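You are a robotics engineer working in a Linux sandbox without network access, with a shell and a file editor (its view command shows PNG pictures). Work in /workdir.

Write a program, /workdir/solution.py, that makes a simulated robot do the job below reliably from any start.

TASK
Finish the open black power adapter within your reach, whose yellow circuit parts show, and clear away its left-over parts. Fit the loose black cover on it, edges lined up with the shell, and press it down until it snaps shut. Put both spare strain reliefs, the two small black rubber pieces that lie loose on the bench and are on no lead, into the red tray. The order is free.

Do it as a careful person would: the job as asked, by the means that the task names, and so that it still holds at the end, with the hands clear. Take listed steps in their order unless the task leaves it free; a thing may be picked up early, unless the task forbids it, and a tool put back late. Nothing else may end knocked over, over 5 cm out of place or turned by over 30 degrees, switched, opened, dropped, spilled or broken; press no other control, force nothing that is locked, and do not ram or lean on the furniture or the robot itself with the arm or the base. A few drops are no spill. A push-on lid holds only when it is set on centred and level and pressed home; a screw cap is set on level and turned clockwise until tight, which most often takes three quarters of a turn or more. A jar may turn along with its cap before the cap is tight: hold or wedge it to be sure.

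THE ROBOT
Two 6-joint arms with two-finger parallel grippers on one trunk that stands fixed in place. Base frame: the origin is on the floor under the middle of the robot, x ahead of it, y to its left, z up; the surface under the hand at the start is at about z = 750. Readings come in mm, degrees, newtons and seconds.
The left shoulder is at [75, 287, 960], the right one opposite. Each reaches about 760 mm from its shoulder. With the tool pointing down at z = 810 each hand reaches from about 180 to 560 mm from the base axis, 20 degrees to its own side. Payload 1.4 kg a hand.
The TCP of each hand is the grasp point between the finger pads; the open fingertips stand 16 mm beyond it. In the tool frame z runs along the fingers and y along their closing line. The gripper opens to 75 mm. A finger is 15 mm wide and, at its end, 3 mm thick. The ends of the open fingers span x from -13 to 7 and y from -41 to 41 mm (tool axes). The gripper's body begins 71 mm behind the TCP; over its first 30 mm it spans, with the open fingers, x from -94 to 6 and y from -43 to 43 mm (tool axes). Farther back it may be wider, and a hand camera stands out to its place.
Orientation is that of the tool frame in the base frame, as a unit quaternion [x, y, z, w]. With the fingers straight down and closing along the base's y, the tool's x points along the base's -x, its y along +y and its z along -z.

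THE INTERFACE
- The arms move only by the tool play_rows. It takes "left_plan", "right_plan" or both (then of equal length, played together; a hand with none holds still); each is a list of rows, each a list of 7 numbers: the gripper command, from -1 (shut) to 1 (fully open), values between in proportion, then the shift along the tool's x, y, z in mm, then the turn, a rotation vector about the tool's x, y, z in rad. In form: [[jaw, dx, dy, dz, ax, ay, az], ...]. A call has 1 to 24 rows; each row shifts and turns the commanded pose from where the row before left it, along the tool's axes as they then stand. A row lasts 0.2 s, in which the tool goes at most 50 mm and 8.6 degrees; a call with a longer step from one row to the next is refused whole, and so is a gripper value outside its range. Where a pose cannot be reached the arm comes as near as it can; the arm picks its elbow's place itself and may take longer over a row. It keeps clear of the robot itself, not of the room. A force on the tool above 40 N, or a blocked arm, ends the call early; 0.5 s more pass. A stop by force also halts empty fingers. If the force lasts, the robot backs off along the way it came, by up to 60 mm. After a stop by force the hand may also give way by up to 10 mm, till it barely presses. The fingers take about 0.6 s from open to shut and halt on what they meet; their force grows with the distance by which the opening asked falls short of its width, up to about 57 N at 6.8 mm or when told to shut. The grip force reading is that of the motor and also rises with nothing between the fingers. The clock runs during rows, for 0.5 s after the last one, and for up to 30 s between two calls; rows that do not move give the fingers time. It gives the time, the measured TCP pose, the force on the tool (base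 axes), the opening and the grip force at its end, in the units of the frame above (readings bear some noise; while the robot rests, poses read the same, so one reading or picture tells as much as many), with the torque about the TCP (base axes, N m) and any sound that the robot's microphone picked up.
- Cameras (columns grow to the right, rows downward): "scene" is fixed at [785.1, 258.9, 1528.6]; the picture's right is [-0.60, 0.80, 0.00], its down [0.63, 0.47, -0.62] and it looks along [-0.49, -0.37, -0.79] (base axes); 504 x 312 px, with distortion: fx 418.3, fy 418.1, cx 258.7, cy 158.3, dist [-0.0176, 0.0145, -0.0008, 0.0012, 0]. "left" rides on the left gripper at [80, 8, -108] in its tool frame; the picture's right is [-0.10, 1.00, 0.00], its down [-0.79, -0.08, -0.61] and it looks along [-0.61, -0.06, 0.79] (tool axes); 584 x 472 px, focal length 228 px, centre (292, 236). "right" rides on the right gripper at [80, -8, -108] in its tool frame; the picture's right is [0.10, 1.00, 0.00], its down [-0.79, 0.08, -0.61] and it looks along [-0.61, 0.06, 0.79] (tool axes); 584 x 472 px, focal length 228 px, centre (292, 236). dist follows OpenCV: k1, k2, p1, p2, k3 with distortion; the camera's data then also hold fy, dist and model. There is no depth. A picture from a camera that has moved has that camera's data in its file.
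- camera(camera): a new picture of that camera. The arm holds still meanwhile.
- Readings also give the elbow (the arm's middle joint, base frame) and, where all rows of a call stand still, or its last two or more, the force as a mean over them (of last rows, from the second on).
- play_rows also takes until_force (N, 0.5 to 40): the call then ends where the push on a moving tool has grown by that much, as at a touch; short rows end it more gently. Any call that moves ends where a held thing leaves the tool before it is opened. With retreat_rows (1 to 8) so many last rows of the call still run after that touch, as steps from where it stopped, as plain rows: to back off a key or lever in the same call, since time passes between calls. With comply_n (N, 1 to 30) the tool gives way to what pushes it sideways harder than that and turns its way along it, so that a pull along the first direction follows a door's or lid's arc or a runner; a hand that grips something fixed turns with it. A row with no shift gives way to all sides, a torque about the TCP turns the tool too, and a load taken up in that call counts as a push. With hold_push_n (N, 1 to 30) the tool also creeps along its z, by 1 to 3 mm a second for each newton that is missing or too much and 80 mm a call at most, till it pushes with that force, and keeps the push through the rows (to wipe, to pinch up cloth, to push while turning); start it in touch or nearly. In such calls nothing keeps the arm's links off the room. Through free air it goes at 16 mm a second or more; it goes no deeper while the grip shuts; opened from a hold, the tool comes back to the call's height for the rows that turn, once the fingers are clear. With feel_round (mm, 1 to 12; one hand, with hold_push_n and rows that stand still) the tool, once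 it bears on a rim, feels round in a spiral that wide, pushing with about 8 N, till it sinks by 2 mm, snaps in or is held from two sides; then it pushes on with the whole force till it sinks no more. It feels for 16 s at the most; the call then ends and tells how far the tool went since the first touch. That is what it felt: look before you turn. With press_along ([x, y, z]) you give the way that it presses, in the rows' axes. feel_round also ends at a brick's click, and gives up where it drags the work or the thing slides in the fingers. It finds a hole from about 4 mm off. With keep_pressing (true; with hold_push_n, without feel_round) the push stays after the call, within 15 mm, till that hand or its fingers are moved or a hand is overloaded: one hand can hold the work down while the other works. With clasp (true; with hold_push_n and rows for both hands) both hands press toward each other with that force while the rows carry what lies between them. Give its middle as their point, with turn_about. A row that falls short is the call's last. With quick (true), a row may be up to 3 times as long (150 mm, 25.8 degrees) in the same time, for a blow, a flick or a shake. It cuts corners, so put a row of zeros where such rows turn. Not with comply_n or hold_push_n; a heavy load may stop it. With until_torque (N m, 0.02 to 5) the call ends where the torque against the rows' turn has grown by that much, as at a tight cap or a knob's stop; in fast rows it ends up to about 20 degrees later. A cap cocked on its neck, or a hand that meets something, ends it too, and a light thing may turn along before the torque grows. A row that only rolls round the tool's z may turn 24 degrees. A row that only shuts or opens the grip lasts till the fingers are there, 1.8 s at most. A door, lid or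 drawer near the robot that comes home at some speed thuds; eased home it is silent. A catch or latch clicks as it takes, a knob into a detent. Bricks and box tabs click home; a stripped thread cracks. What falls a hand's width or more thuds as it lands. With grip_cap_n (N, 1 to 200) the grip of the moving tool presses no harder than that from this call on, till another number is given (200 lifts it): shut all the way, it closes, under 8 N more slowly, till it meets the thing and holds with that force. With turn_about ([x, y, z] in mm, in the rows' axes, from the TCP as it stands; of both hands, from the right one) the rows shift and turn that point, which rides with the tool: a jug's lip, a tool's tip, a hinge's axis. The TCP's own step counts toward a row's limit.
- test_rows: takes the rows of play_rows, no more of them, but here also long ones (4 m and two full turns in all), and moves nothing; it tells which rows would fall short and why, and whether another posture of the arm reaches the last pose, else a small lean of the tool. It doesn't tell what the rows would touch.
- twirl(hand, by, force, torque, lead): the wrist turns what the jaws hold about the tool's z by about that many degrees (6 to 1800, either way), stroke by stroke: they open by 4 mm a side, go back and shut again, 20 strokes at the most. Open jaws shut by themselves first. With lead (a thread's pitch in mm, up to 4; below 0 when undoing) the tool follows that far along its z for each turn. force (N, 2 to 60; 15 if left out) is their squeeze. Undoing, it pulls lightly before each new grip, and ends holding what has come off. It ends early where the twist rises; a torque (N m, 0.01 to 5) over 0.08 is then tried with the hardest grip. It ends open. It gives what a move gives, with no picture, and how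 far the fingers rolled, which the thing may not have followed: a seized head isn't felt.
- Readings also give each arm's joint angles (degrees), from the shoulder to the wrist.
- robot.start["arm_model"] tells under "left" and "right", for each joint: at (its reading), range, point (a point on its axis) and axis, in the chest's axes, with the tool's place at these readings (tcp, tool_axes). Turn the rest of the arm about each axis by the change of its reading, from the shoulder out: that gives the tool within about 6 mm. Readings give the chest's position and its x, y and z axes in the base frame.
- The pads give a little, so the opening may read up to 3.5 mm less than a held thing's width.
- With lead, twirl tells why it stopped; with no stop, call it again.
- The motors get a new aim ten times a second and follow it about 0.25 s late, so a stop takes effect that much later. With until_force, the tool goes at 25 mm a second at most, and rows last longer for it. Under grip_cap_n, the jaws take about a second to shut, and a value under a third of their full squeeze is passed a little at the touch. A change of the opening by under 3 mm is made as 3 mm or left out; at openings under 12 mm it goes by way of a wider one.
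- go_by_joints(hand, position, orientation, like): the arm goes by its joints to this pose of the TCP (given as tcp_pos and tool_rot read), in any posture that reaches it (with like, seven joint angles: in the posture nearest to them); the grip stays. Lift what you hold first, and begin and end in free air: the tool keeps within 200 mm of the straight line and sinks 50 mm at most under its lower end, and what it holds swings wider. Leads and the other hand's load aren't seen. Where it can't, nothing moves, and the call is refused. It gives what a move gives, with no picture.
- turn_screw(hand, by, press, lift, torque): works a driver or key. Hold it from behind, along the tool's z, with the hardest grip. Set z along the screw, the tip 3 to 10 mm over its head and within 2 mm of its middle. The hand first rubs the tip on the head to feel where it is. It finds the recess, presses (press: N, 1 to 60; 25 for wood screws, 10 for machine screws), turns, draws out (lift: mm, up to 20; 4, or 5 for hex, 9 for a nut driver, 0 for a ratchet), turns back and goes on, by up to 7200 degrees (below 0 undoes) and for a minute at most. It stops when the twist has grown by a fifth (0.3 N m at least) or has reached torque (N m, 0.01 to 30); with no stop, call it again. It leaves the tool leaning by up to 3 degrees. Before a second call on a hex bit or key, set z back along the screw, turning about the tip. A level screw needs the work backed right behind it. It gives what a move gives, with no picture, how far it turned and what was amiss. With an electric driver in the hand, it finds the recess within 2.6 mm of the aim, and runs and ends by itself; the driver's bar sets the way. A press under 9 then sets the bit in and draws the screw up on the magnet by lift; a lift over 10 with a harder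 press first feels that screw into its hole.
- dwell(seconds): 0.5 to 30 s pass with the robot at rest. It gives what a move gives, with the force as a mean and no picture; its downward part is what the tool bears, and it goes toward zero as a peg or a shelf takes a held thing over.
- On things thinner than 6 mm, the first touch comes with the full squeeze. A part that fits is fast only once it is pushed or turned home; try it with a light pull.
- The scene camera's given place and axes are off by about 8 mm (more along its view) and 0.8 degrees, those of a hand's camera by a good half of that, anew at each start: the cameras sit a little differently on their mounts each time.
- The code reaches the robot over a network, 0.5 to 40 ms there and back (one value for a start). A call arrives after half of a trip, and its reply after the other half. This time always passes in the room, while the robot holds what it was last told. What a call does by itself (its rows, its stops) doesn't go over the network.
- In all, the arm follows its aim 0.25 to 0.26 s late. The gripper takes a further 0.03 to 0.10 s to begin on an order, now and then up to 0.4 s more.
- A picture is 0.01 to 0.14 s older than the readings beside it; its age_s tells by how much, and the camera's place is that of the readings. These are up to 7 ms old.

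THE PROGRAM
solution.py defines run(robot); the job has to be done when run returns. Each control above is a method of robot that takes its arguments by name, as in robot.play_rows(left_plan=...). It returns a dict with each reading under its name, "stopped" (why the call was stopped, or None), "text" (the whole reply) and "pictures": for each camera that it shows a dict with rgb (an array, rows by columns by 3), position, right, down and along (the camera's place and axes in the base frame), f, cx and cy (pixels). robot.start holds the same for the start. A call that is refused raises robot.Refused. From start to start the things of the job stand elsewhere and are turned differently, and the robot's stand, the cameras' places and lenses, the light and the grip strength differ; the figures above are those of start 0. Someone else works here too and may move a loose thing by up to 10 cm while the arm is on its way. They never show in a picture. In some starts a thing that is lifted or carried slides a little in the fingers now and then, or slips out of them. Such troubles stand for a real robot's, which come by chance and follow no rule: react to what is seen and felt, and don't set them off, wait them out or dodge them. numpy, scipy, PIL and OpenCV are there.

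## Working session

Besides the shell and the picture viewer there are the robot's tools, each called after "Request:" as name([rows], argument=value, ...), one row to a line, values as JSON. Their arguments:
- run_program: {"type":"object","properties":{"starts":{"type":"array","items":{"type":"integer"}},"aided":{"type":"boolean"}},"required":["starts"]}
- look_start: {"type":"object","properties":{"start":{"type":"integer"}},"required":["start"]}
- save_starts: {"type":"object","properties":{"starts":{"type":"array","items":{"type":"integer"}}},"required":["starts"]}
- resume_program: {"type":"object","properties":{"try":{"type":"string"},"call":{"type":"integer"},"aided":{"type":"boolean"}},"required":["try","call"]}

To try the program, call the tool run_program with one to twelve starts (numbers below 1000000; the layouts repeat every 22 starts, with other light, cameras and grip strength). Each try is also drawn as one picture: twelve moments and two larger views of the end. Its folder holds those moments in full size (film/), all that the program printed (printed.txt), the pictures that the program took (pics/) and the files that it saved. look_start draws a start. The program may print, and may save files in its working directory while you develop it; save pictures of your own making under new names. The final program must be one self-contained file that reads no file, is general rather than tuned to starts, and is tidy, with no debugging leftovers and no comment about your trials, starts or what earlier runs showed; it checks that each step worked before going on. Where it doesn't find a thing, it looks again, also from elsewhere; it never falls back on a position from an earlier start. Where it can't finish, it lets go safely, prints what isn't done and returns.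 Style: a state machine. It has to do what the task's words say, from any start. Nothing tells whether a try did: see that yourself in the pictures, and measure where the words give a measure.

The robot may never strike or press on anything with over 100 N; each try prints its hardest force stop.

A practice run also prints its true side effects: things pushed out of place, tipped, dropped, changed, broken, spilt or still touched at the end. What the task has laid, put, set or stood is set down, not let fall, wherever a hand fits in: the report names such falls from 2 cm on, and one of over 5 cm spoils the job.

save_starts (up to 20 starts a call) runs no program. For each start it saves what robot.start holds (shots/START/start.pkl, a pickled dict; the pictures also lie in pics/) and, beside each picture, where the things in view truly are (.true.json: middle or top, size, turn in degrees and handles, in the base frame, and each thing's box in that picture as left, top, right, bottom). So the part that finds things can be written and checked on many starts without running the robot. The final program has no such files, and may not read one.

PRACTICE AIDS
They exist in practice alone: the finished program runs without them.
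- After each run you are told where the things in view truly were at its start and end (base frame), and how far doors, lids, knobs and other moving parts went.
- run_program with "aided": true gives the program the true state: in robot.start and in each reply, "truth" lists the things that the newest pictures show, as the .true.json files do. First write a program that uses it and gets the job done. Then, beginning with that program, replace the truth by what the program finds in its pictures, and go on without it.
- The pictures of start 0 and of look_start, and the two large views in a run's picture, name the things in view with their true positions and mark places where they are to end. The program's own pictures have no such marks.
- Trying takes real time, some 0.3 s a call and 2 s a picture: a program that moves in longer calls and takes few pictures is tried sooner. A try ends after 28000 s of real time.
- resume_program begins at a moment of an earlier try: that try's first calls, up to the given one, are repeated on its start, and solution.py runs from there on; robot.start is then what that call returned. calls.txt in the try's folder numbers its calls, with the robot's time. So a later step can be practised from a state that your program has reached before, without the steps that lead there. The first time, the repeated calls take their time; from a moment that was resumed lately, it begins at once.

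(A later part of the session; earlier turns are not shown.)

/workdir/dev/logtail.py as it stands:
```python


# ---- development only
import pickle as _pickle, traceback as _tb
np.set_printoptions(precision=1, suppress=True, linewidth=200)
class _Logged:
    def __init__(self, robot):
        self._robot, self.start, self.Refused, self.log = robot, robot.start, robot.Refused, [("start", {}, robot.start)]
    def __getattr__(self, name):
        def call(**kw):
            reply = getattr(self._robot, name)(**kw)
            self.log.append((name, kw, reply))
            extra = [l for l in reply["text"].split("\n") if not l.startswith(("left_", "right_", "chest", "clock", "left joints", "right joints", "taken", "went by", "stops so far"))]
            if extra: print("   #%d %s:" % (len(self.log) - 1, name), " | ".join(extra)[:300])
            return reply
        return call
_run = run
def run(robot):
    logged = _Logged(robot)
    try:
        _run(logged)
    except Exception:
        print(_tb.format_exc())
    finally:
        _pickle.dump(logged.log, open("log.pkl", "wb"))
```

View /workdir/view/m.png

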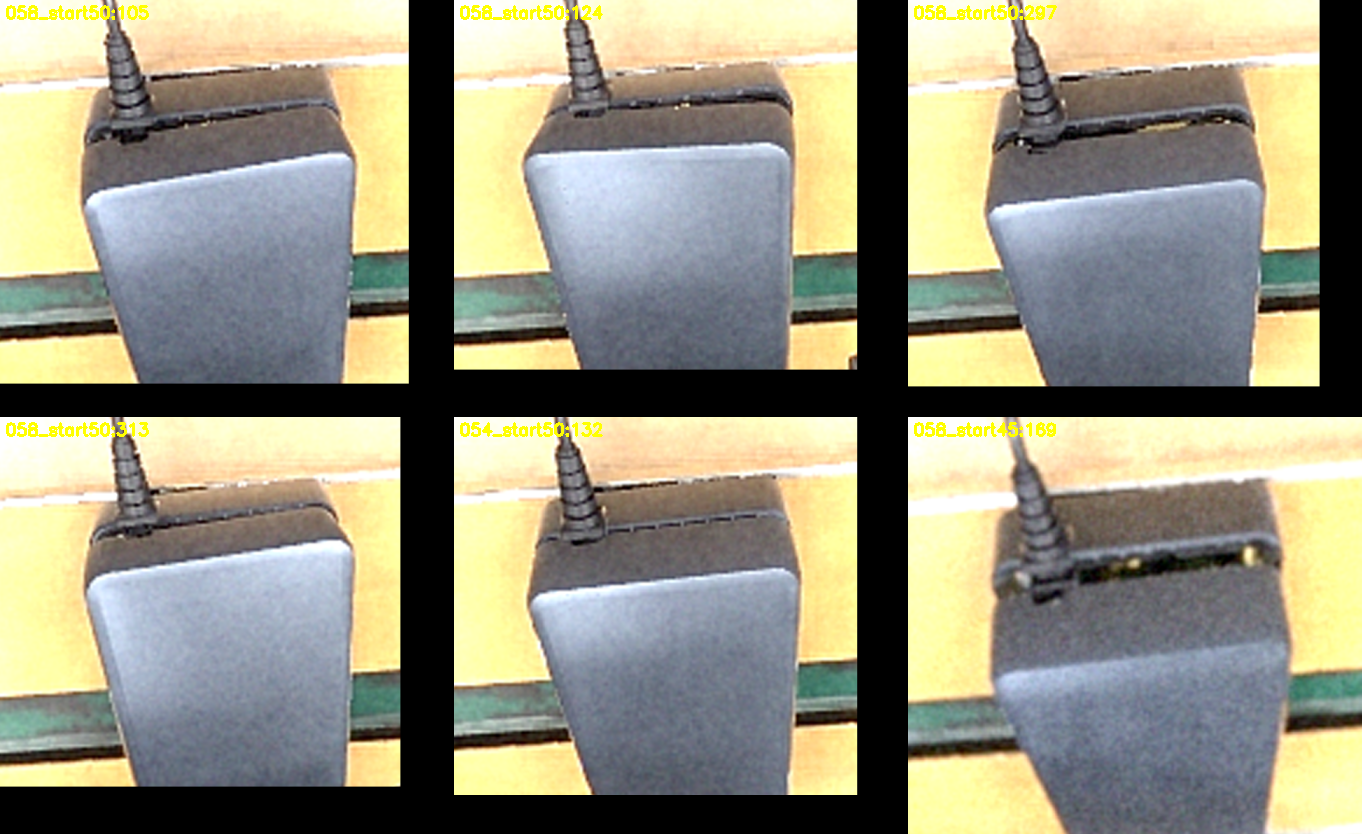

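```bash
cd /workdir; ls; wc -l src/*; cat dev/build.sh; ls dev | head -150
```

```text
__pycache__
dev
pics
runs
shots
solution.py
src
start0
view
  167 src/a_base.py
  368 src/b_vision.py
  293 src/c_arm.py
  128 src/d_things.py
  161 src/e_reliefs.py
  450 src/f_job.py
 1567 total
#!/bin/bash
# build.sh [tail file]
cd /workdir
cat src/[a-h]_*.py > dev/main.py
if [ -n "$1" ]; then cat dev/main.py dev/$1 dev/logtail.py > solution.py; else cp dev/main.py solution.py; fi
python3 -m py_compile solution.py && wc -l solution.py
A.pkl
D.pkl
__pycache__
an1.py
an2.py
an3.py
an4.py
an5.py
an6.py
an7.py
an8.py
build.sh
cal1.pkl
cal1.py
cal2.pkl
cal2.py
cal3.py
cal4.pkl
cal4.py
cmdtrack.py
e1.py
ed.py
kin.py
lead.py
lead2.py
lib0.py
logtail.py
main.py
mont.py
off.py
plot.py
rect.py
rel.py
res.py
show.py
src_old1
src_old2
src_old3
starts.pkl
t1.py
t10.py
t11.py
t12.py
t13.py
t14.py
t15.py
t16.py
t17.py
t18.py
t19.py
t2.py
t20.py
t21.py
t22.py
t23.py
t24.py
t25.py
t26.py
t27.py
t28.py
t29.py
t3.py
t30.py
t31.py
t32.py
t33.py
t34.py
t35.py
t36.py
t37.py
t38.py
t39.py
t4.py
t40.py
t41.py
t42.py
t43.py
t44.py
t45.py
t46.py
t47.py
t48.py
t49.py
t5.py
t50.py
t51.py
t52.py
t53.py
t54.py
t55.py
t56.py
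t57.py
t58.py
t59.py
t6.py
t60.py
t61.py
t62.py
t63.py
t64.py
t7.py
t8.py
t9.py
tail.py
tr.sh
trace.py
v13.pkl
v14.pkl
vis.py
x1.py
x10.py
x11.py
x12.py
x13.py
x14.py
x15.py
x16.py
x17.py
x18.py
x19.py
x2.py
x20.py
x21.py
x22.py
x23.py
x3.py
x4.py
x5.py
x6.py
x7.py
x8.py
x9.py
xlib.py
```

```bash
cd /workdir; cat src/f_job.py
```

```text
# ------------------------------------------------------- the state machine

class Job:
    """Each state is a method that does one step, checks it and returns the state that follows."""

    MOST_VISITS = 12
    SEAT_X = 1.3
    PRESS_SPOTS = (1, 4, -2)                          # along the cover, press by press
    WIRE_HEIGHTS = (21.5, 20.3, 22.7, 19.5, 23.5)     # of the fingertip that brushes the wire in, attempt by attempt
    ADAPTER_SPOTS = [(-110, 0), (-40, 120), (-40, -70), (-20, 40), (-20, 210), (-20, -160), (-110, 140), (50, 60)]
    SEARCH_SPOTS = [(-60, -130), (-60, 0), (-60, -260), (-60, 110), (-150, -60), (40, -60), (40, -200), (-150, 70),
                    (40, 70), (-150, -190), (30, -330), (130, -230), (130, 60), (-20, -190), (-20, -70), (-20, 40)]

    def __init__(self, robot):
        self.robot = robot
        self.left, self.right = Arm(robot, "left"), Arm(robot, "right")
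        pictures = robot.start["pictures"]
        self.bench = find_bench(View(pictures["scene"], white_balance(pictures["scene"])),
                                [arm.view_of(pictures[arm.side]) for arm in self.arms])
        for arm in self.arms:
            arm.use_bench(self.bench)
        self.views = {arm: [arm.place(arm.view_of(pictures[arm.side]))] for arm in self.arms}
        self.shell = self.cover = self.cover_place = self.held = self.tray = self.relief = None
        self.wire_attempts = self.presses = self.pops = self.reliefs_lifted = 0
        self.wire_in = self.snapped = self.shut = False
        self.sighted, self.failed_grips, self.in_tray = [], [], []

    @property
    def arms(self):
        return self.left, self.right

    def run(self):
        for state in (self.get_ready, self.find_adapter, self.withdraw, self.check_tray, self.withdraw):
            visits = Counter()
            try:
                while state is not None and visits[state] < self.MOST_VISITS:
                    visits[state] += 1
                    state = state()
            except self.robot.Refused as refusal:
                print(f"The robot refused a call in {state.__name__}: {refusal}")
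        if not self.shut:
            print("Not done: the adapter's cover is not snapped shut.")
        if len(self.in_tray) < 2:
            print(f"Not done: {len(self.in_tray)} of the 2 spare strain reliefs lie in the tray.")

    def get_ready(self):
        for arm in self.arms:
            arm.park()
            arm.anchor()

    def withdraw(self):
        """Set down whatever a hand still holds, and take both hands away."""
        for arm in self.arms:
            if arm.holding:
                arm.feel_down(raised(arm.pose, -120))
                arm.set_opening(arm.opening + 12)
            arm.park()

    def look_at(self, arm, spot, distance):
        """A view of a spot, or None where the arm cannot get one. The first views also calibrate the camera."""
        if not arm.travel(arm.vantage([*spot[:2], BOARD_Z], distance)):
            return None
        view = arm.look()
        if not arm.calibrated and arm.opening > FULL_OPENING - 1:
            self.views[arm].append(view)
            if len(self.views[arm]) > 3:
                arm.calibrate(self.views[arm])
        return view

    def scene(self):
        return scene_view(self.robot.camera(camera="scene")["pictures"]["scene"], self.bench)

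    # Keeping track of the shell and the cover

    def see_shell(self, view):
        """Bring the open shell's pose up to date; tells whether the view shows it."""
        fits = [(None, 0.0) if self.shell is None else fit_shell(view, self.shell, [2, 4, 1], [1.5, 4, 1])]
        if fits[0][1] < 0.55:
            fits.append(find_shell(view, self.bench))
        shell, support = max(fits, key=lambda fit: fit[1])
        seen = view.placed and support > 0.45 and lies_open(view, shell)
        if seen:
            self.shell = shell
        return seen

    def see_cover(self, view):
        """Bring the pose of the cover on the bench up to date; tells whether the view shows it."""
        fits = [(None, 0.0)]
        if self.cover is not None:
            fits.append(fit_shape(view, COVER, self.cover, [5, 5, 1, 0.5, 0.5, 3], [3, 5, 0, 0, 0, 2]))
        if fits[-1][1] < 0.65:
            fits += find_cases(view, self.bench, COVER, self.shell)
        cover, support = max(fits, key=lambda fit: fit[1])
        if view.placed and support > 0.55:
            yaw = yaw_of(self.shell) + wrapped(yaw_of(cover) - yaw_of(self.shell), 180)
            self.cover = flat(*cover[:2, 3], ground_under(cover), yaw)
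        return view.placed and support > 0.55

    def see_cover_on_shell(self, view):
        """Fit the cover where it lies on the shell; tells whether it is there."""
        fits = [fit_shape(view, COVER, raised(self.shell, height), [3, 3, 3, 3, 3, 2], coarse)
                for height, coarse in ((20, [2, 3, 1.5, 1, 2, 1]), (24, [3, 4, 3, 5, 3, 2]))]
        cover, support = max(fits, key=lambda fit: fit[1])
        self.cover = cover if view.placed and support > 0.45 else None
        if self.cover is not None and self.cover_lies(20.5, 2.5, 8):      # that low, the lip keeps it in line
            self.shell = flat(*cover[:2, 3], self.shell[2, 3], yaw_of(cover))
        return self.cover is not None

    def see_covered_shell(self, view, yaw):
        """Find the shell under its cover, turned about as it last was; tells whether the view shows it."""
        for case, support in find_cases(view, self.bench, CLOSED_ADAPTER)[:1]:
            if support > max([0.5] + [fit[1] for fit in find_cases(view, self.bench, COVER)]):
                self.shell = flat(*case[:2, 3], ground_under(case), yaw + wrapped(yaw_of(case) - yaw, 180))
                return self.see_cover_on_shell(view)
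        return False

    def see_held_cover(self, view):
        """Look whether the cover has slid in the hand; tells whether it shows there."""
        cover = self.left.pose @ self.held
        support = fit_shape(view, COVER, cover, np.full(6, 0.01))[1]
        slid, more = max((fit_shape(view, COVER, cover, [2, 1, 2, 0.5, 3, 0.5], coarse)
                          for coarse in (None, [4, 0.5, 4, 0, 6, 0])), key=lambda fit: fit[1])
        if more > support + 0.25:
            self.held = inv(self.left.pose) @ slid
        return max(support, more) > 0.45

    def see_shell_below(self, view):
        """Bring the shell's pose up to date from the end that the held cover leaves in sight; tells if it shows."""
        hidden = view.silhouette(apply(self.left.pose @ self.held, COVER), 2)
        shell, support = fit_shell(view, self.shell, [1, 4, 2], [0, 4, 0], hidden)
        if abs(yaw_of(shell) - yaw_of(self.shell)) < 1.2:      # too little of it shows to trust a slight turn
            shell, support = fit_shell(view, self.shell, [0.3, 4, 0], [0, 4, 0], hidden)
        seen = view.placed and support > 0.5 and rim_offset(view, shell) is not None
        if seen:
            self.shell = shell
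        return seen

    def cover_lies(self, highest, steepest, farthest=4.5):
        """Whether the cover lies on the shell no higher, no more aslant and no farther off its middle than that."""
        miss = between(np.eye(4), inv(self.shell) @ self.cover)
        return np.all(abs(miss) < [farthest, farthest, highest, steepest, steepest, 3])

    # The adapter

    def find_adapter(self):
        """Find the adapter, open or covered, and the loose cover."""
        arm, last = self.left, self.shell
        arm.set_opening(FULL_OPENING)
        self.cover, found = None, False
        for spot in ([] if last is None else [last[:2, 3]]) + self.ADAPTER_SPOTS:
            view = self.look_at(arm, spot, 130)
            if view is None:
                continue
            found = self.see_shell(view) or found
            if found:
                self.see_cover(view)
            elif last is not None and (self.see_cover_on_shell(view) or self.see_covered_shell(view, yaw_of(last))):
                return self.check_cover
            if found and arm.calibrated and self.cover is not None:
                return self.grip_cover if self.wire_in else self.tuck_wire
        return self.find_adapter

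    def tuck_wire(self):
        """The output wire bulges over the shell's side, where the cover would pinch it: brush it in with a finger."""
        arm, height = self.left, self.WIRE_HEIGHTS[self.wire_attempts % len(self.WIRE_HEIGHTS)]
        lean = arm.lean_for([self.shell @ flat(-43, 6, 20, 0)], range(6, 40, 3))
        if lean is None:
            return self.find_adapter

        def beside_wire(z):
            return tip_at(self.shell @ flat(-45 + lean / 4, -31, z, 0), lean, FULL_OPENING / 2)

        arm.set_opening(FULL_OPENING, grip_cap_n=200)
        if not (arm.travel(beside_wire(75)) and self.see_shell(arm.look())
                and arm.move(beside_wire(42)) and self.see_shell(arm.look())):
            return self.find_adapter
        self.wire_attempts += 1
        arm.move(beside_wire(height + 7), 8)
        for z in (height + 3, height, height):
            arm.creep(beside_wire(z), [1.5, 1, 0.5 if z == height else 1.5], 1.2)
            if not self.see_shell(arm.look()):
                return self.find_adapter
        arm.set_opening(48)
        arm.set_opening(FULL_OPENING)
        arm.move(beside_wire(42), 10)
        view = arm.look()
        if not self.see_shell(view):
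            return self.find_adapter
        self.wire_in = wire_contrast(view, self.shell) < 0.5
        return self.grip_cover if self.wire_in else self.tuck_wire

    def grip_cover(self):
        """Take the cover by its long sides, from the bench or from where it lies askew on the shell."""
        arm, on_shell = self.left, self.cover[2, 3] > BOARD_Z + 10
        lean = arm.lean_for([raised(self.shell, 30)], range(10, 41, 3))
        if lean is not None and arm.bend(tip_at(raised(self.cover, 60), lean)) < arm.LEAST_BEND + 7:
            lean = arm.lean_for([raised(self.cover, 5)], range(lean, 41, 3))
        if lean is None:
            return self.find_adapter

        def over_cover(z):
            return tip_at(flat(*self.cover[:3, 3], yaw_of(self.cover)) @ flat(-7, 0, 4.5 + z, 0), lean)

        see = self.see_cover_on_shell if on_shell else self.see_cover
        arm.set_opening(FULL_OPENING)
        for go, z in ((arm.travel, 55), (arm.move, 25), (arm.move, 25)):
            if not (go(over_cover(z)) and see(arm.look())):
                return self.find_adapter
            if abs(between(arm.pose, over_cover(25))).max() < 5:
                break
        arm.move(over_cover(7), 8)
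        arm.creep(over_cover(0), [2, 1, 1.2], 1.2)
        arm.set_opening(0, grip_cap_n=40)
        if abs(arm.opening - CASE_WIDTH) > 4:
            arm.set_opening(FULL_OPENING)
            return self.find_adapter
        if on_shell:
            pitch = between(flat(0, 0, 0, 0), inv(flat(0, 0, 0, yaw_of(self.cover))) @ self.cover)[4]
            self.held = inv(over_cover(0)) @ flat(*self.cover[:3, 3], yaw_of(self.cover)) @ frame(turn([0, pitch, 0]), 0)
            self.wire_in = False
            return self.lay_cover_aside
        self.cover_place = self.cover
        cover, support = fit_shape(arm.look(), COVER, self.cover, [5, 5, 5, 0.5, 1, 3], [2, 3, 1, 0, 0, 1])
        self.held = inv(arm.pose) @ cover
        if support > 0.6:      # the bench's edges give heights a little wrongly, alike for cover and shell
            self.shell[2, 3] = ground_under(self.shell) + cover[2, 3] - self.cover[2, 3]
        return self.line_up_cover

    def carry_cover(self, place):
        """Bring the cover over a place, clear of the circuit parts; tells whether it is still in the hand."""
        arm = self.left
        height = (arm.pose @ self.held)[2, 3] - BOARD_Z
        if 10 < height < PARTS_HEIGHT:
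            arm.creep(raised(arm.pose, 38 - height), [0.7, 0.7, 2])
        arm.rise(BOARD_Z + 45 - (arm.pose @ self.held)[2, 3], 10)
        if arm.holding:
            arm.move(raised(place, 45) @ inv(self.held), 15)
        return arm.holding

    def line_up_cover(self):
        """Hold the cover level and lined up, a little above the circuit parts."""
        arm = self.left
        self.carry_cover(self.shell)
        for _ in range(10):
            if not arm.holding:
                return self.find_adapter
            view = arm.look()
            if not (self.see_held_cover(view) and self.see_shell_below(view)):
                return self.lay_cover_aside
            goal = self.shell @ flat(self.SEAT_X, 0, 38, 0)
            if np.all(abs(between(goal, arm.pose @ self.held)) < [1, 0.5, 3, 1, 1, 0.6]):
                return self.seat_cover
            arm.creep(goal @ inv(self.held), [0.7, 0.3, 2], 0.6)
        return self.lay_cover_aside

    def seat_cover(self):
        """Lower the cover to just over the shell's lip, and let it settle there."""
        arm = self.left
        for leeway in (1, 1, 1, 1.3, 1.6, 2):
            arm.creep(self.shell @ flat(self.SEAT_X, 0, 26, 0) @ inv(self.held), [0.3, 0.4, 1])
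            if not arm.holding:
                return self.find_adapter
            seen = self.see_shell_below(arm.look())
            miss = abs(between(self.shell @ flat(self.SEAT_X, 0, 26, 0), arm.pose @ self.held))
            if (seen or leeway == 2) and np.all(miss < leeway * np.array([0.45, 0.6, 1.5, 1.2, 1.2, 0.7])):
                arm.set_opening(70)
                arm.rise(35, 10)
                self.presses = self.pops = 0
                return self.check_cover
            if miss.max() > 3:
                break
        return self.line_up_cover

    def lay_cover_aside(self):
        """Put the cover back where it lay."""
        arm = self.left
        if self.carry_cover(self.cover_place):
            arm.move(raised(self.cover_place, 10) @ inv(self.held), 10)
            arm.feel_down(raised(self.cover_place, -4) @ inv(self.held))
        arm.set_opening(FULL_OPENING)
        return self.find_adapter

    def square_cover(self):
        """Squeeze cover and shell together by their long sides, so that the cover's edge drops over the lip."""
        arm = self.left
        self.shell[1, 3] = self.cover[1, 3]
        lean = arm.lean_for([raised(self.shell, 30)], range(10, 41, 3))
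        if lean is None:
            return self.find_adapter
        grip = tip_at(self.shell @ flat(-3, 0, 7, 0), lean)
        arm.set_opening(FULL_OPENING)
        arm.move(raised(grip, 17), 8)
        if arm.creep(grip, [3, 1.2, 1.5], 1.2):
            arm.set_opening(0, grip_cap_n=25)
            arm.set_opening(FULL_OPENING)
        arm.rise(50, 10)
        if not self.see_cover_on_shell(arm.look()):
            return self.find_adapter
        return self.press_cover if self.cover_lies(24.5, 5.5) else self.grip_cover

    def press_cover(self):
        """Press on the cover's middle with the shut fingers until it snaps."""
        arm = self.left
        middle = flat(*self.cover[:3, 3], yaw_of(self.cover)) @ flat(self.PRESS_SPOTS[self.presses], 0, COVER_HEIGHT, 0)
        lean = arm.lean_for([middle], range(9, 41, 3))
        if lean is None:
            return self.find_adapter
        self.presses += 1
        arm.set_opening(0, grip_cap_n=20)
        arm.move(tip_at(raised(middle, 18), lean))
        arm.creep(tip_at(raised(middle, 8), lean), [1.5, 1.5, 2.5], 2)
        arm.sounds.clear()
        if arm.feel_down(tip_at(raised(middle, -12), lean)):
            touch = arm.joints
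            for force in (10, 20, 25, 29):
                if not arm.push(force, touch) or "snap" in arm.sounds:
                    break
            arm.push(0, touch)
        arm.rise(35)
        arm.set_opening(FULL_OPENING)
        self.snapped = arm.sounds[-1:] == ["snap"]
        self.pops += "pop" in arm.sounds
        return self.check_cover

    def check_cover(self):
        """Look how the cover lies on the shell: shut, fit to be pressed, or so that it has to come off again."""
        if not self.see_cover_on_shell(self.left.look()):
            return self.find_adapter
        self.shut = self.snapped and self.cover_lies(21, 2.5)
        if self.snapped:
            return None if self.shut else self.find_adapter
        # A pinched wire springs the cover open again every time.
        fit = self.pops < 2 and self.presses < len(self.PRESS_SPOTS) and self.cover_lies(27, 10)
        return self.square_cover if fit else self.grip_cover

    # The strain reliefs

    def see_tray(self, view):
        """Bring the tray's pose up to date; tells whether the view shows it."""
        tray, support = find_tray(view, self.bench)
        if support > 0.8:
            self.tray = tray
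        return support > 0.8

    def look_at_tray(self):
        """A view that shows the tray from close by, or None."""
        for spot in (None, None, (150, -130), (150, 20), (150, -260)):
            if spot is None and self.tray is None:
                continue
            view = self.look_at(self.right, self.tray[:2, 3] if spot is None else spot, 140)
            if view is not None and self.see_tray(view):
                return view
            self.see_tray(self.scene())
        return None

    def check_tray(self):
        """Count the reliefs in the tray."""
        self.right.set_opening(FULL_OPENING)
        if self.tray is None:
            self.see_tray(self.scene())
        view = self.look_at_tray()
        if view is None:
            return self.check_tray
        self.in_tray = reliefs_in(view, self.tray)
        return None if min(len(self.in_tray), self.reliefs_lifted) >= 2 else self.find_relief

    def find_relief(self):
        """Search the bench for a loose relief, first where one has been sighted."""
        arm = self.right
        arm.set_opening(FULL_OPENING)
        spots = list(self.SEARCH_SPOTS)
        while spots or self.sighted:
            if self.sighted and arm.calibrated:
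                self.relief = self.sighted.pop(0)
                for aside, distance in ((0, 110), (45, 125)):
                    view = self.look_at(arm, self.relief[:2, 3] + [-aside * np.sign(self.relief[0, 3]), 0], distance)
                    if view is not None and self.see_relief(view, 30):
                        return self.grip_relief
                continue
            view = self.look_at(arm, spots.pop(0), 140) if spots else None
            if view is not None and view.placed:
                self.sighted += [relief for relief in Ground(view).reliefs()
                                 if all(norm(relief[:2, 3] - other[:2, 3]) > 25 for other in self.sighted)]
            elif not spots:
                break
        return self.check_tray

    def see_relief(self, view, reach):
        """Find the relief again within that reach of where it was; tells whether it is there."""
        self.ground = Ground(view)
        near = [relief for relief in self.ground.reliefs() if norm(relief[:2, 3] - self.relief[:2, 3]) < reach]
        if near and view.placed:
            self.relief = min(near, key=lambda relief: norm(relief[:2, 3] - self.relief[:2, 3]))
        return bool(near) and view.placed

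    def grip_relief(self):
        """Pinch the relief with the fingertips down on the bench."""
        arm = self.right
        tried = [yaw for spot, yaw in self.failed_grips if norm(spot - self.relief[:2, 3]) < 25]
        grip = plan_grip(arm, self.ground, self.relief, tried)
        if grip is None:
            return self.find_relief
        pose, opening, yaw = grip
        offset = pose[:3, 3] - self.relief[:3, 3]

        def over_relief(z):
            return frame(pose[:3, :3], self.relief[:3, 3] + offset + [0, 0, z])

        self.failed_grips.append((self.relief[:2, 3], yaw))
        arm.set_opening(opening)
        for go, z, reach in ((arm.travel, 60, 14), (arm.move, 22, 5)):
            if not go(over_relief(z)):
                return self.find_relief
            relief, contrast, support = fit_relief(arm.look(), self.relief[:3, 3], reach)
            if contrast < 22 or support < 0.35:
                return self.find_relief
            self.relief = flat(*relief[:2, 3], self.relief[2, 3], yaw_of(relief))
        arm.creep(over_relief(12), [1, 1, 2.5], 1.5)
        arm.feel_down(over_relief(-4))
        arm.set_opening(0, grip_cap_n=20)
        if arm.holding:
            arm.rise(25, 8)
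        if arm.holding:
            self.reliefs_lifted += 1
            return self.place_relief
        arm.set_opening(opening)
        self.sighted.insert(0, self.relief)
        return self.find_relief

    def place_relief(self):
        """Set the relief down on the tray's floor."""
        arm = self.right
        view = self.look_at_tray()
        pose = None if view is None else plan_release(arm, self.tray, reliefs_in(view, self.tray))
        if not arm.holding:
            return self.check_tray
        if pose is None or not arm.travel(raised(pose, 75)) or not self.see_tray(arm.look()):
            return self.place_relief
        pose = plan_release(arm, self.tray, reliefs_in(view, self.tray))
        arm.move(raised(pose, 70))
        arm.move(raised(pose, 20), 12)
        arm.feel_down(raised(pose, 3))
        arm.set_opening(arm.opening + 12)
        arm.rise(70)
        return self.check_tray


def run(robot):
    Job(robot).run()
```

```bash
cd /workdir; cat src/a_base.py src/c_arm.py
```

```text
"""Close the open power adapter and put both spare strain reliefs into the red tray.

All geometry is reckoned in the bench frame: x runs across the bench, away from
the robot, from the middle of the groove; y runs along the bench, from straight
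ahead of the robot; z is the height over the floor. Lengths are in mm and angles in degrees.

The arms' readings are some way off the truth, so every picture is first placed
by the bench's long edges, and the fingertips in it tell where the hand is.
"""
from collections import Counter

import cv2
import numpy as np
from numpy.linalg import inv, norm
from scipy.spatial.transform import Rotation


# ---------------------------------------------------------------- geometry

def frame(rotation, position):
    pose = np.eye(4)
    pose[:3, :3] = rotation
    pose[:3, 3] = position
    return pose


def turn(rotvec):
    return Rotation.from_rotvec(rotvec, degrees=True).as_matrix()


def flat(x, y, z, yaw):
    """A level pose."""
    return frame(turn([0, 0, yaw]), [x, y, z])


def apply(pose, points):
    return np.asarray(points, float) @ pose[:3, :3].T + pose[:3, 3]


def nudged(pose, step):
    """The pose shifted by step[:3] and turned about its origin by step[3:]."""
    return frame(turn(step[3:]) @ pose[:3, :3], pose[:3, 3] + step[:3])


def raised(pose, height):
    return frame(pose[:3, :3], pose[:3, 3] + [0, 0, height])


def backed(pose, distance):
    """A tool pose drawn back along the fingers."""
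    return frame(pose[:3, :3], pose[:3, 3] - distance * pose[:3, 2])


def between(a, b):
    """The step that nudges pose a into pose b."""
    rotation = Rotation.from_matrix(b[:3, :3] @ a[:3, :3].T)
    return np.r_[b[:3, 3] - a[:3, 3], rotation.as_rotvec(degrees=True)]


def yaw_of(pose):
    return np.degrees(np.arctan2(pose[1, 0], pose[0, 0]))


def tilt_of(pose):
    return np.degrees(np.arccos(min(abs(pose[2, 2]), 1.0)))


def wrapped(angle, period=360):
    return (angle + period / 2) % period - period / 2


def pointing(yaw, lean=0.0, roll=0.0):
    """Tool axes: fingers down, the camera looking toward yaw, the tips leant that way."""
    return turn([0, 0, yaw]) @ turn([roll, 0, 0]) @ turn([0, -lean, 0]) @ np.diag([-1.0, 1, -1])


def rounded_box(length, width, radius, rings):
    """Points of a box with round corners; rings are (height, inset) pairs."""
    points = []
    for height, inset in rings:
        for quarter, (sx, sy) in enumerate(((1, 1), (-1, 1), (-1, -1), (1, -1))):
            angle = np.linspace(0, np.pi / 2, 7) + quarter * np.pi / 2
            points.append(np.c_[sx * (length / 2 - radius) + (radius - inset) * np.cos(angle),
                                sy * (width / 2 - radius) + (radius - inset) * np.sin(angle),
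                                np.full(7, height)])
    return np.vstack(points)


def box(xs, ys, zs):
    return np.array([(x, y, z) for x in xs for y in ys for z in zs], float)


# ------------------------------------------------------------ known shapes

BENCH_Z, BOARD_Z, GROOVE_Z = 750.0, 756.0, 749.0
BENCH_EDGE, TRIM_EDGE, BOARDS_NEAR, GROOVE_HALF, BOARDS_FAR = -200.0, -170.5, -66.0, 13.2, 74.2
# The long edges of the wood: x, z and the side on which the wood lies.
BENCH_LINES = np.array([(TRIM_EDGE, BENCH_Z - 0.6, 1), (BOARDS_NEAR, BOARD_Z - 0.6, 1),
                        (-GROOVE_HALF, BOARD_Z, -1), (GROOVE_HALF, BOARD_Z, 1),
                        (BOARDS_FAR, BOARD_Z, -1)])

BOARD_COLOUR = np.array([190.0, 143, 82])

CASE_LENGTH, CASE_WIDTH = 104.0, 58.0
COVER_HEIGHT, SHELL_HEIGHT, PARTS_HEIGHT = 19.0, 17.0, 33.0
SHUT_HEIGHT = 18.3      # of the cover's edge over the shell's foot
COVER = rounded_box(CASE_LENGTH, CASE_WIDTH, 6.0, [(0, 0), (15.3, 0), (17.2, 0.5), (18.6, 1.9), (19.1, 3.8)])
SHELL = rounded_box(CASE_LENGTH, CASE_WIDTH, 6.2, [(0, 2.4), (0.3, 1.2), (1.2, 0.3), (2.4, 0), (SHELL_HEIGHT, 0)])
CLOSED_ADAPTER = np.vstack([SHELL, COVER + [0, 0, SHUT_HEIGHT + 1]])
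OPEN_ADAPTER = rounded_box(CASE_LENGTH, CASE_WIDTH, 6, [(0, 0), (PARTS_HEIGHT, 0)])

TRANSFORMER, LEAD_EXIT, NEAR_RIM = (-8.0, 2.0), -17.0, -51.05      # in the shell, whose x points away from the lead

TRAY_RIM_Z, TRAY_FLOOR_Z = 800.0, 752.5
TRAY = rounded_box(208, 158, 14, [(0, 16), (47, 8), (47, 0), (50, 0)])
TRAY_FLOOR = np.array([88.0, 63])      # half its length and width

# A strain relief about its middle, lying on its side; x points to its thin end.
RELIEF = np.array([(x, radius * np.cos(angle), radius * np.sin(angle) - 0.1 * x)
                   for x, radius in ((-10.3, 5.0), (-5.5, 5.0), (10.3, 2.3))
                   for angle in np.radians(range(0, 360, 20))])
RELIEF_HEIGHT = 4.0

FULL_OPENING, TIP_Z = 75.0, 16.0


def tip_at(place, lean, aside=0.0):
    """The tool pose whose fingers lean along a place's x, their lowest corners level with it and to either side."""
    return place @ frame(pointing(0, lean), [0, aside, 0]) @ flat(-6, 0, -TIP_Z, 0)


def fingertip(opening, side):
    """The last 14 mm of a finger, in the tool frame."""
    return np.vstack([box((6, -4.6 - 0.8 * back), side * (opening / 2 + np.array([0, 2.6 + 0.18 * back])),
                          [TIP_Z - back]) for back in (0, 14)])


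def hand_parts(opening):
    """Convex parts that together enclose the hand, in the tool frame."""
    parts = [box((8, -94), (-opening / 2 - 30, opening / 2 + 30), (-66, -140)),
             box((8, -94), (-50, 50), (-68, -140))]
    for side in (1, -1):
        root = box((6, -75), side * (opening / 2 + np.array([0, 28])), [-66])
        parts.append(np.vstack([fingertip(opening, side), root]))
    return parts


def hand_points(opening):
    """Points on the fingers, on their way shut, on the hand's body and on its camera, in the tool frame."""
    points = [box((8, -45, -94), (-45, 0, 45), [-68]), box((60, 80, 105), (-25, 0, 25), [-92])]
    for back in (0, 3, 6, 12, 20, 30, 45, 62):
        halves = np.linspace(2, opening / 2 + 2.6 + 0.25 * back, 5)
        points.append(box(np.linspace(6, -4.6 - 0.8 * back, 5), np.r_[halves, -halves], [TIP_Z - back]))
    return np.vstack(points)


def surface_height(x):
    x = np.asarray(x, float)
    height = np.where((x > BOARDS_NEAR) & (x < BOARDS_FAR), BOARD_Z, BENCH_Z)
    return np.where(abs(x) < GROOVE_HALF, GROOVE_Z, height)



def ground_under(case):
    """The height at which a case lies on the bench."""
    return surface_height(case[0, 3] + np.linspace(-30, 30, 7)).max()

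# ---------------------------------------------------------------- the arms

TRAVEL_Z = 860.0      # the hand clears everything on the bench at this height


class Arm:
    """One arm with its hand and camera. Poses given to it are true poses in the bench frame."""

    JOINTS = [0, 1, 3, 4, 5, 6]
    FRICTION = np.array([0.2, 1.15, 0.6, 0.55, 0.25, 0.4])   # how far the aim leads each joint before it slips
    LEVER = np.array([9.0, 9.0, 5.0, 4.0, 3.0, 1.2])         # mm at the hand per degree
    STIFFNESS = np.radians([80.0, 80, 80, 10, 10, 10])       # N m per degree
    PARKED = {"left": np.array([-40.0, 0, 98, 82, 90, 0]), "right": np.array([8.0, 5, 95, 80, 90, 8])}
    LEAST_BEND, GOOD_BEND = 38.0, 65.0                       # of the elbow: the straighter the arm, the more it jerks

    def __init__(self, robot, side):
        self.robot, self.side = robot, side
        start = robot.start
        model = start["arm_model"][side]
        self.zero, self.limits, self.pivots, self.axes = (
            np.array(model[key], float)[self.JOINTS] for key in ("at", "range", "point", "axis"))
        self.axes /= norm(self.axes, axis=1)[:, None]
        self.zero_tool = frame(Rotation.from_matrix(np.transpose(model["tool_axes"])).as_matrix(), model["tcp"])
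        self.chest = frame(Rotation.from_matrix(np.transpose(start["chest axes"])).as_matrix(),
                           start["chest position"])
        self.from_base = np.eye(4)
        self.error = np.zeros(6)          # from the pose that is read to the true one
        self.placed = False               # whether a picture has told that error yet
        self.jaw = 1.0
        self.sounds = []                  # what was heard while this arm moved
        self.note(start)
        self.aim = self.joints.copy()     # the joint angles that the motors are told
        self.nominal_mount = inv(self.read_pose) @ View(start["pictures"][side]).pose
        self.mount, self.calibrated = self.nominal_mount, False
        self.gains = white_balance(start["pictures"][side])

    # Kinematics

    def forward(self, joints):
        """The pose that is read at these joint angles, and its slopes by them."""
        link = self.from_base @ self.chest
        pivots, axes = np.zeros((6, 3)), np.zeros((6, 3))
        for k, rotation in enumerate(turn(self.axes * (joints - self.zero)[:, None])):
            pivots[k], axes[k] = apply(link, self.pivots[k]), link[:3, :3] @ self.axes[k]
            link = link @ frame(rotation, self.pivots[k] - rotation @ self.pivots[k])
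        pose = link @ self.zero_tool
        return pose, np.vstack([np.radians(np.cross(axes, pose[:3, 3] - pivots)).T, axes.T])

    def inverse(self, pose, joints):
        """Joint angles near the given ones at which that pose is read, and what is left over."""
        weight = np.array([1, 1, 1, 3, 3, 3.0])
        for _ in range(25):
            reached, slopes = self.forward(joints)
            miss, slopes = between(reached, pose) * weight, slopes * weight[:, None]
            if norm(miss) < 0.02:
                break
            step = np.linalg.solve(slopes.T @ slopes + 0.005 * np.eye(6), slopes.T @ miss)
            joints = np.clip(joints + step * min(1, 25 / max(abs(step).max(), 1e-9)), *self.limits.T)
            joints[2] = max(joints[2], 16.0)
        return joints, norm(miss)

    def to_read(self, pose):
        return nudged(pose, -self.error)

    def joints_for(self, pose):
        """Joint angles for a true pose, or None where it is out of reach."""
        joints, miss = self.inverse(self.to_read(pose), np.array([30.0, 50, 60, 50, 90, 0]))
        margin = np.minimum(joints - self.limits[:, 0], self.limits[:, 1] - joints).min()
        return joints if miss < 0.3 and joints[2] > self.LEAST_BEND - 8 and margin > 3 else None

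    def bend(self, pose):
        joints = self.joints_for(pose)
        return 0.0 if joints is None else joints[2]

    def heading(self, spot):
        """The yaw at which the arm points at a spot."""
        way = np.asarray(spot)[:2] - apply(self.from_base @ self.chest, self.pivots[0])[:2]
        return np.degrees(np.arctan2(way[1], way[0]))

    def easiest(self, leans, poses_at):
        """The first lean at whose poses the elbow is well bent, else the best one; None if all are out of reach."""
        bends = {}
        for lean in leans:
            bends[lean] = min(map(self.bend, poses_at(lean)))
            if bends[lean] > self.GOOD_BEND:
                break
        lean = max(bends, key=bends.get)
        return lean if bends[lean] > self.LEAST_BEND else None

    def lean_for(self, places, leans):
        """The easiest lean with which the fingertips reach all the places, or None."""
        return self.easiest(leans, lambda lean: [tip_at(place, lean) for place in places])

    def vantage(self, spot, distance):
        """A pose at which the fingers point at the spot from that far, or None."""
        def pose_at(lean):
            return backed(frame(pointing(self.heading(spot), lean), spot), distance)

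        lean = self.easiest(range(0, 41, 4), lambda lean: [pose_at(lean)])
        return None if lean is None else pose_at(lean)

    # Readings

    def note(self, reply):
        self.reply = reply
        joints = np.array(reply[self.side + "_joint angles"], float)[self.JOINTS]
        pose, slopes = self.forward(joints)
        # The angles are read in tenths of a degree; the tool's position is read more finely.
        rest = apply(self.from_base, reply[self.side + "_tcp_pos"]) - pose[:3, 3]
        self.joints = joints + np.linalg.pinv(slopes[:3]) @ rest
        self.read_pose = self.forward(self.joints)[0]
        self.opening = reply[self.side + "_width"]
        self.force = self.from_base[:3, :3] @ reply[self.side + "_ft_force"]

    def use_bench(self, bench):
        self.from_base = inv(bench)
        self.note(self.reply)

    @property
    def pose(self):
        return nudged(self.read_pose, self.error)

    @property
    def strain(self):
        """How far the aim leads each joint, as a share of what its friction bears."""
        return (self.aim - self.joints) / self.FRICTION

    @property
    def holding(self):
        """Whether something keeps the fingers from shutting."""
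        return self.jaw == -1 and self.opening > 2.5

    # Motion

    def play(self, path, still=0, **options):
        """Send the aim through these joint angles; tells whether the arm went the whole way."""
        rows, last = [], self.forward(self.aim)[0]
        for joints in path:
            pose = self.forward(joints)[0]
            way = between(last, pose)
            count = int(max(norm(way[:3]) / 48, norm(way[3:]) / 8.4)) + 1
            for step in [nudged(last, way * (k + 1) / count) for k in range(count)]:
                rows.append([self.jaw, *map(float, apply(inv(last), step[:3, 3])),
                             *map(float, Rotation.from_matrix(last[:3, :3].T @ step[:3, :3]).as_rotvec())])
                last = step
        rows += [[self.jaw] + [0.0] * 6] * still
        for first in range(0, len(rows), 24):
            reply = self.robot.play_rows(**{self.side + "_plan": rows[first:first + 24]}, **options)
            self.note(reply)
            self.sounds += [sound for sound in ("snap", "pop") if sound in str(reply.get("heard"))]
            if reply["stopped"] or "out of reach" in reply["text"]:
                self.aim = self.joints.copy()
                return False
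        if len(path):
            self.aim = path[-1]
        return True

    def path_to(self, goal, pace, straight=True):
        """Joint angles, a row apart, from the present aim to the goal."""
        start, end = self.forward(self.aim)[0], self.forward(goal)[0]
        way = between(start, end)
        swing = 0 if straight else np.max(abs(goal - self.aim) * self.LEVER)
        count = int(max(norm(way[:3]), swing, norm(way[3:]) * 5) / pace) + 1
        path = []
        for share in np.arange(1, count) / count:
            joints = self.aim + share * (goal - self.aim)
            path.append(self.inverse(nudged(start, share * way), joints)[0] if straight else joints)
        return path + [goal]

    def drive(self, goal, pace, straight=True):
        """Go to these joint angles, aiming each past its goal by what friction will hold it back."""
        return self.play(self.path_to(goal + 0.7 * np.sign(goal - self.joints) * self.FRICTION, pace, straight))

    def move(self, pose, pace=20.0):
        """Go to the pose along a straight line."""
        return self.drive(self.inverse(self.to_read(pose), self.joints)[0], pace)

    def travel(self, pose, pace=35.0):
        """Go to the pose by the joints, at a safe height."""
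        goal = None if pose is None else self.joints_for(pose)
        if goal is None or not self.rise_clear():
            return False
        above = self.inverse(self.to_read(raised(pose, max(TRAVEL_Z - pose[2, 3], 0))), goal)[0]
        return self.drive(above, pace, straight=False) and (pose[2, 3] >= TRAVEL_Z or self.move(pose))

    def rise(self, height, pace=15.0):
        return self.move(raised(self.pose, height), pace)

    def rise_clear(self):
        return self.pose[2, 3] > TRAVEL_Z - 10 or self.rise(TRAVEL_Z - self.pose[2, 3])

    def park(self):
        """Lift the hand and swing it out of the other arm's way."""
        self.rise_clear()
        return self.drive(self.PARKED[self.side], 45.0, straight=False)

    def anchor(self):
        """Give the motors their present aim anew, outright: rows only ever shift it."""
        pose = inv(self.from_base) @ self.forward(self.aim)[0]
        self.note(self.robot.go_by_joints(hand=self.side, position=pose[:3, 3].tolist(),
                                          orientation=Rotation.from_matrix(pose[:3, :3]).as_quat().tolist(),
                                          like=np.insert(self.aim, 2, 0).tolist()))

    def relax(self):
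        """Aim at where the arm stands, so that friction alone holds it."""
        return self.play([self.joints])

    def edge_toward(self, pose, slack, spare_shoulder):
        """Wind up a little the aim of each joint that has to move. The shoulder slips in the longest jerks."""
        slopes, miss = self.forward(self.joints)[1] / slack[:, None], between(self.pose, pose) / slack
        for shoulder in (1e4, 0.1) if spare_shoulder else (0.1,):
            wanted = np.linalg.solve(slopes.T @ slopes + np.diag([0.1, shoulder, 0.1, 0.1, 0.1, 0.1]), slopes.T @ miss)
            if abs(miss - slopes @ wanted).max() < 0.7:
                break
        way, wanted = np.sign(wanted), abs(wanted) / self.FRICTION
        wound = way * (np.maximum(way * self.strain, 0.4) + np.minimum(0.7 * wanted, 0.3))
        return self.play([self.joints + self.FRICTION * np.where(wanted > 0.15, wound, 0.5 * self.strain)])

    def creep(self, pose, slack, angle=0.8):
        """Come to rest at the pose, within the slack along x, y and z; back off upward from anything in the way."""
        slack, strained = np.r_[slack, angle, angle, 0.75 * angle], 0
        for _ in range(40):
            if np.all(abs(between(self.pose, pose)) < slack):
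                self.play([], still=1)
                if np.all(abs(between(self.pose, pose)) < 1.2 * slack):
                    return True
            elif not self.edge_toward(pose, slack, True):
                break
            strained = strained + 1 if abs(self.strain[1:4]).max() > 2.5 else 0
            if strained > 2:
                self.rise(6)
                break
        return False

    def feel_down(self, pose):
        """Sink toward the pose until the hand bears on something, and rest there; tells whether it does."""
        for _ in range(60):
            height = self.pose[2, 3] - pose[2, 3]
            if height < 0 or not self.edge_toward(raised(pose, height - 6), np.ones(6), False):
                break
            if self.force[2] > 5:
                return self.relax()
        self.relax()
        return False

    def push(self, force, joints):
        """From these joint angles, aim each joint as far ahead as it takes to push down with that force."""
        pose, slopes = self.forward(joints)
        way = np.r_[0.4 * pose[:2, 2], -1]       # a little along the fingers, where the arm is stiffer
        torques = force * way @ slopes[:3] / np.radians(1) / 1000
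        return self.play(self.path_to(joints + torques / self.STIFFNESS, 8.0, straight=False), still=2)

    def set_opening(self, opening, **options):
        self.jaw = float(np.clip(2 * opening / FULL_OPENING - 1, -1, 1))
        return self.play([], still=3, **options)

    # Sight

    def view_of(self, picture):
        view = View(picture, self.gains)
        read_pose, view.pose = self.from_base @ view.pose, self.mount
        pinched = [box((-22, 18), (-14, 14), (0, 24))] if self.holding and self.opening < 30 else []
        for part in hand_parts(self.opening) + pinched:
            view.hidden |= view.silhouette(part, 3 if self.calibrated else 12)
        view.pose = read_pose
        return view

    def place(self, view):
        """Place a view by the bench's edges, and learn from it how far the readings are off."""
        near, wide = np.array([3, 0, 3, 1, 1, 1.0]), np.array([12, 0, 9, 3, 3, 3.0])
        fits = [fit_bench(view, self.pose, self.mount, near)] if self.placed else []
        for spread in (near * 1.5, wide):
            if not fits or max(share for _, share in fits) < 0.55:
                fits.append(fit_bench(view, align_bench(view, self.pose, self.mount, spread), self.mount, spread))
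        doubt = 0.04 * self.placed       # the error's angles change little from pose to pose
        tool, share = max(fits, key=lambda fit: fit[1] - doubt * norm(between(self.pose, fit[0])[3:]))
        view.placed = share > 0.35
        if view.placed:
            self.error, self.placed = between(self.read_pose, tool), True
        view.pose = self.pose @ self.mount
        view.balance()
        return view

    def calibrate(self, views):
        """Find how the camera sits on the hand, from views taken with the fingers fully open."""
        mount, support = fit_mount(views, self.nominal_mount, FULL_OPENING)
        if support > 0.6:
            self.mount, self.calibrated = mount, True

    def look(self):
        return self.place(self.view_of(self.robot.camera(camera=self.side)["pictures"][self.side]))
```

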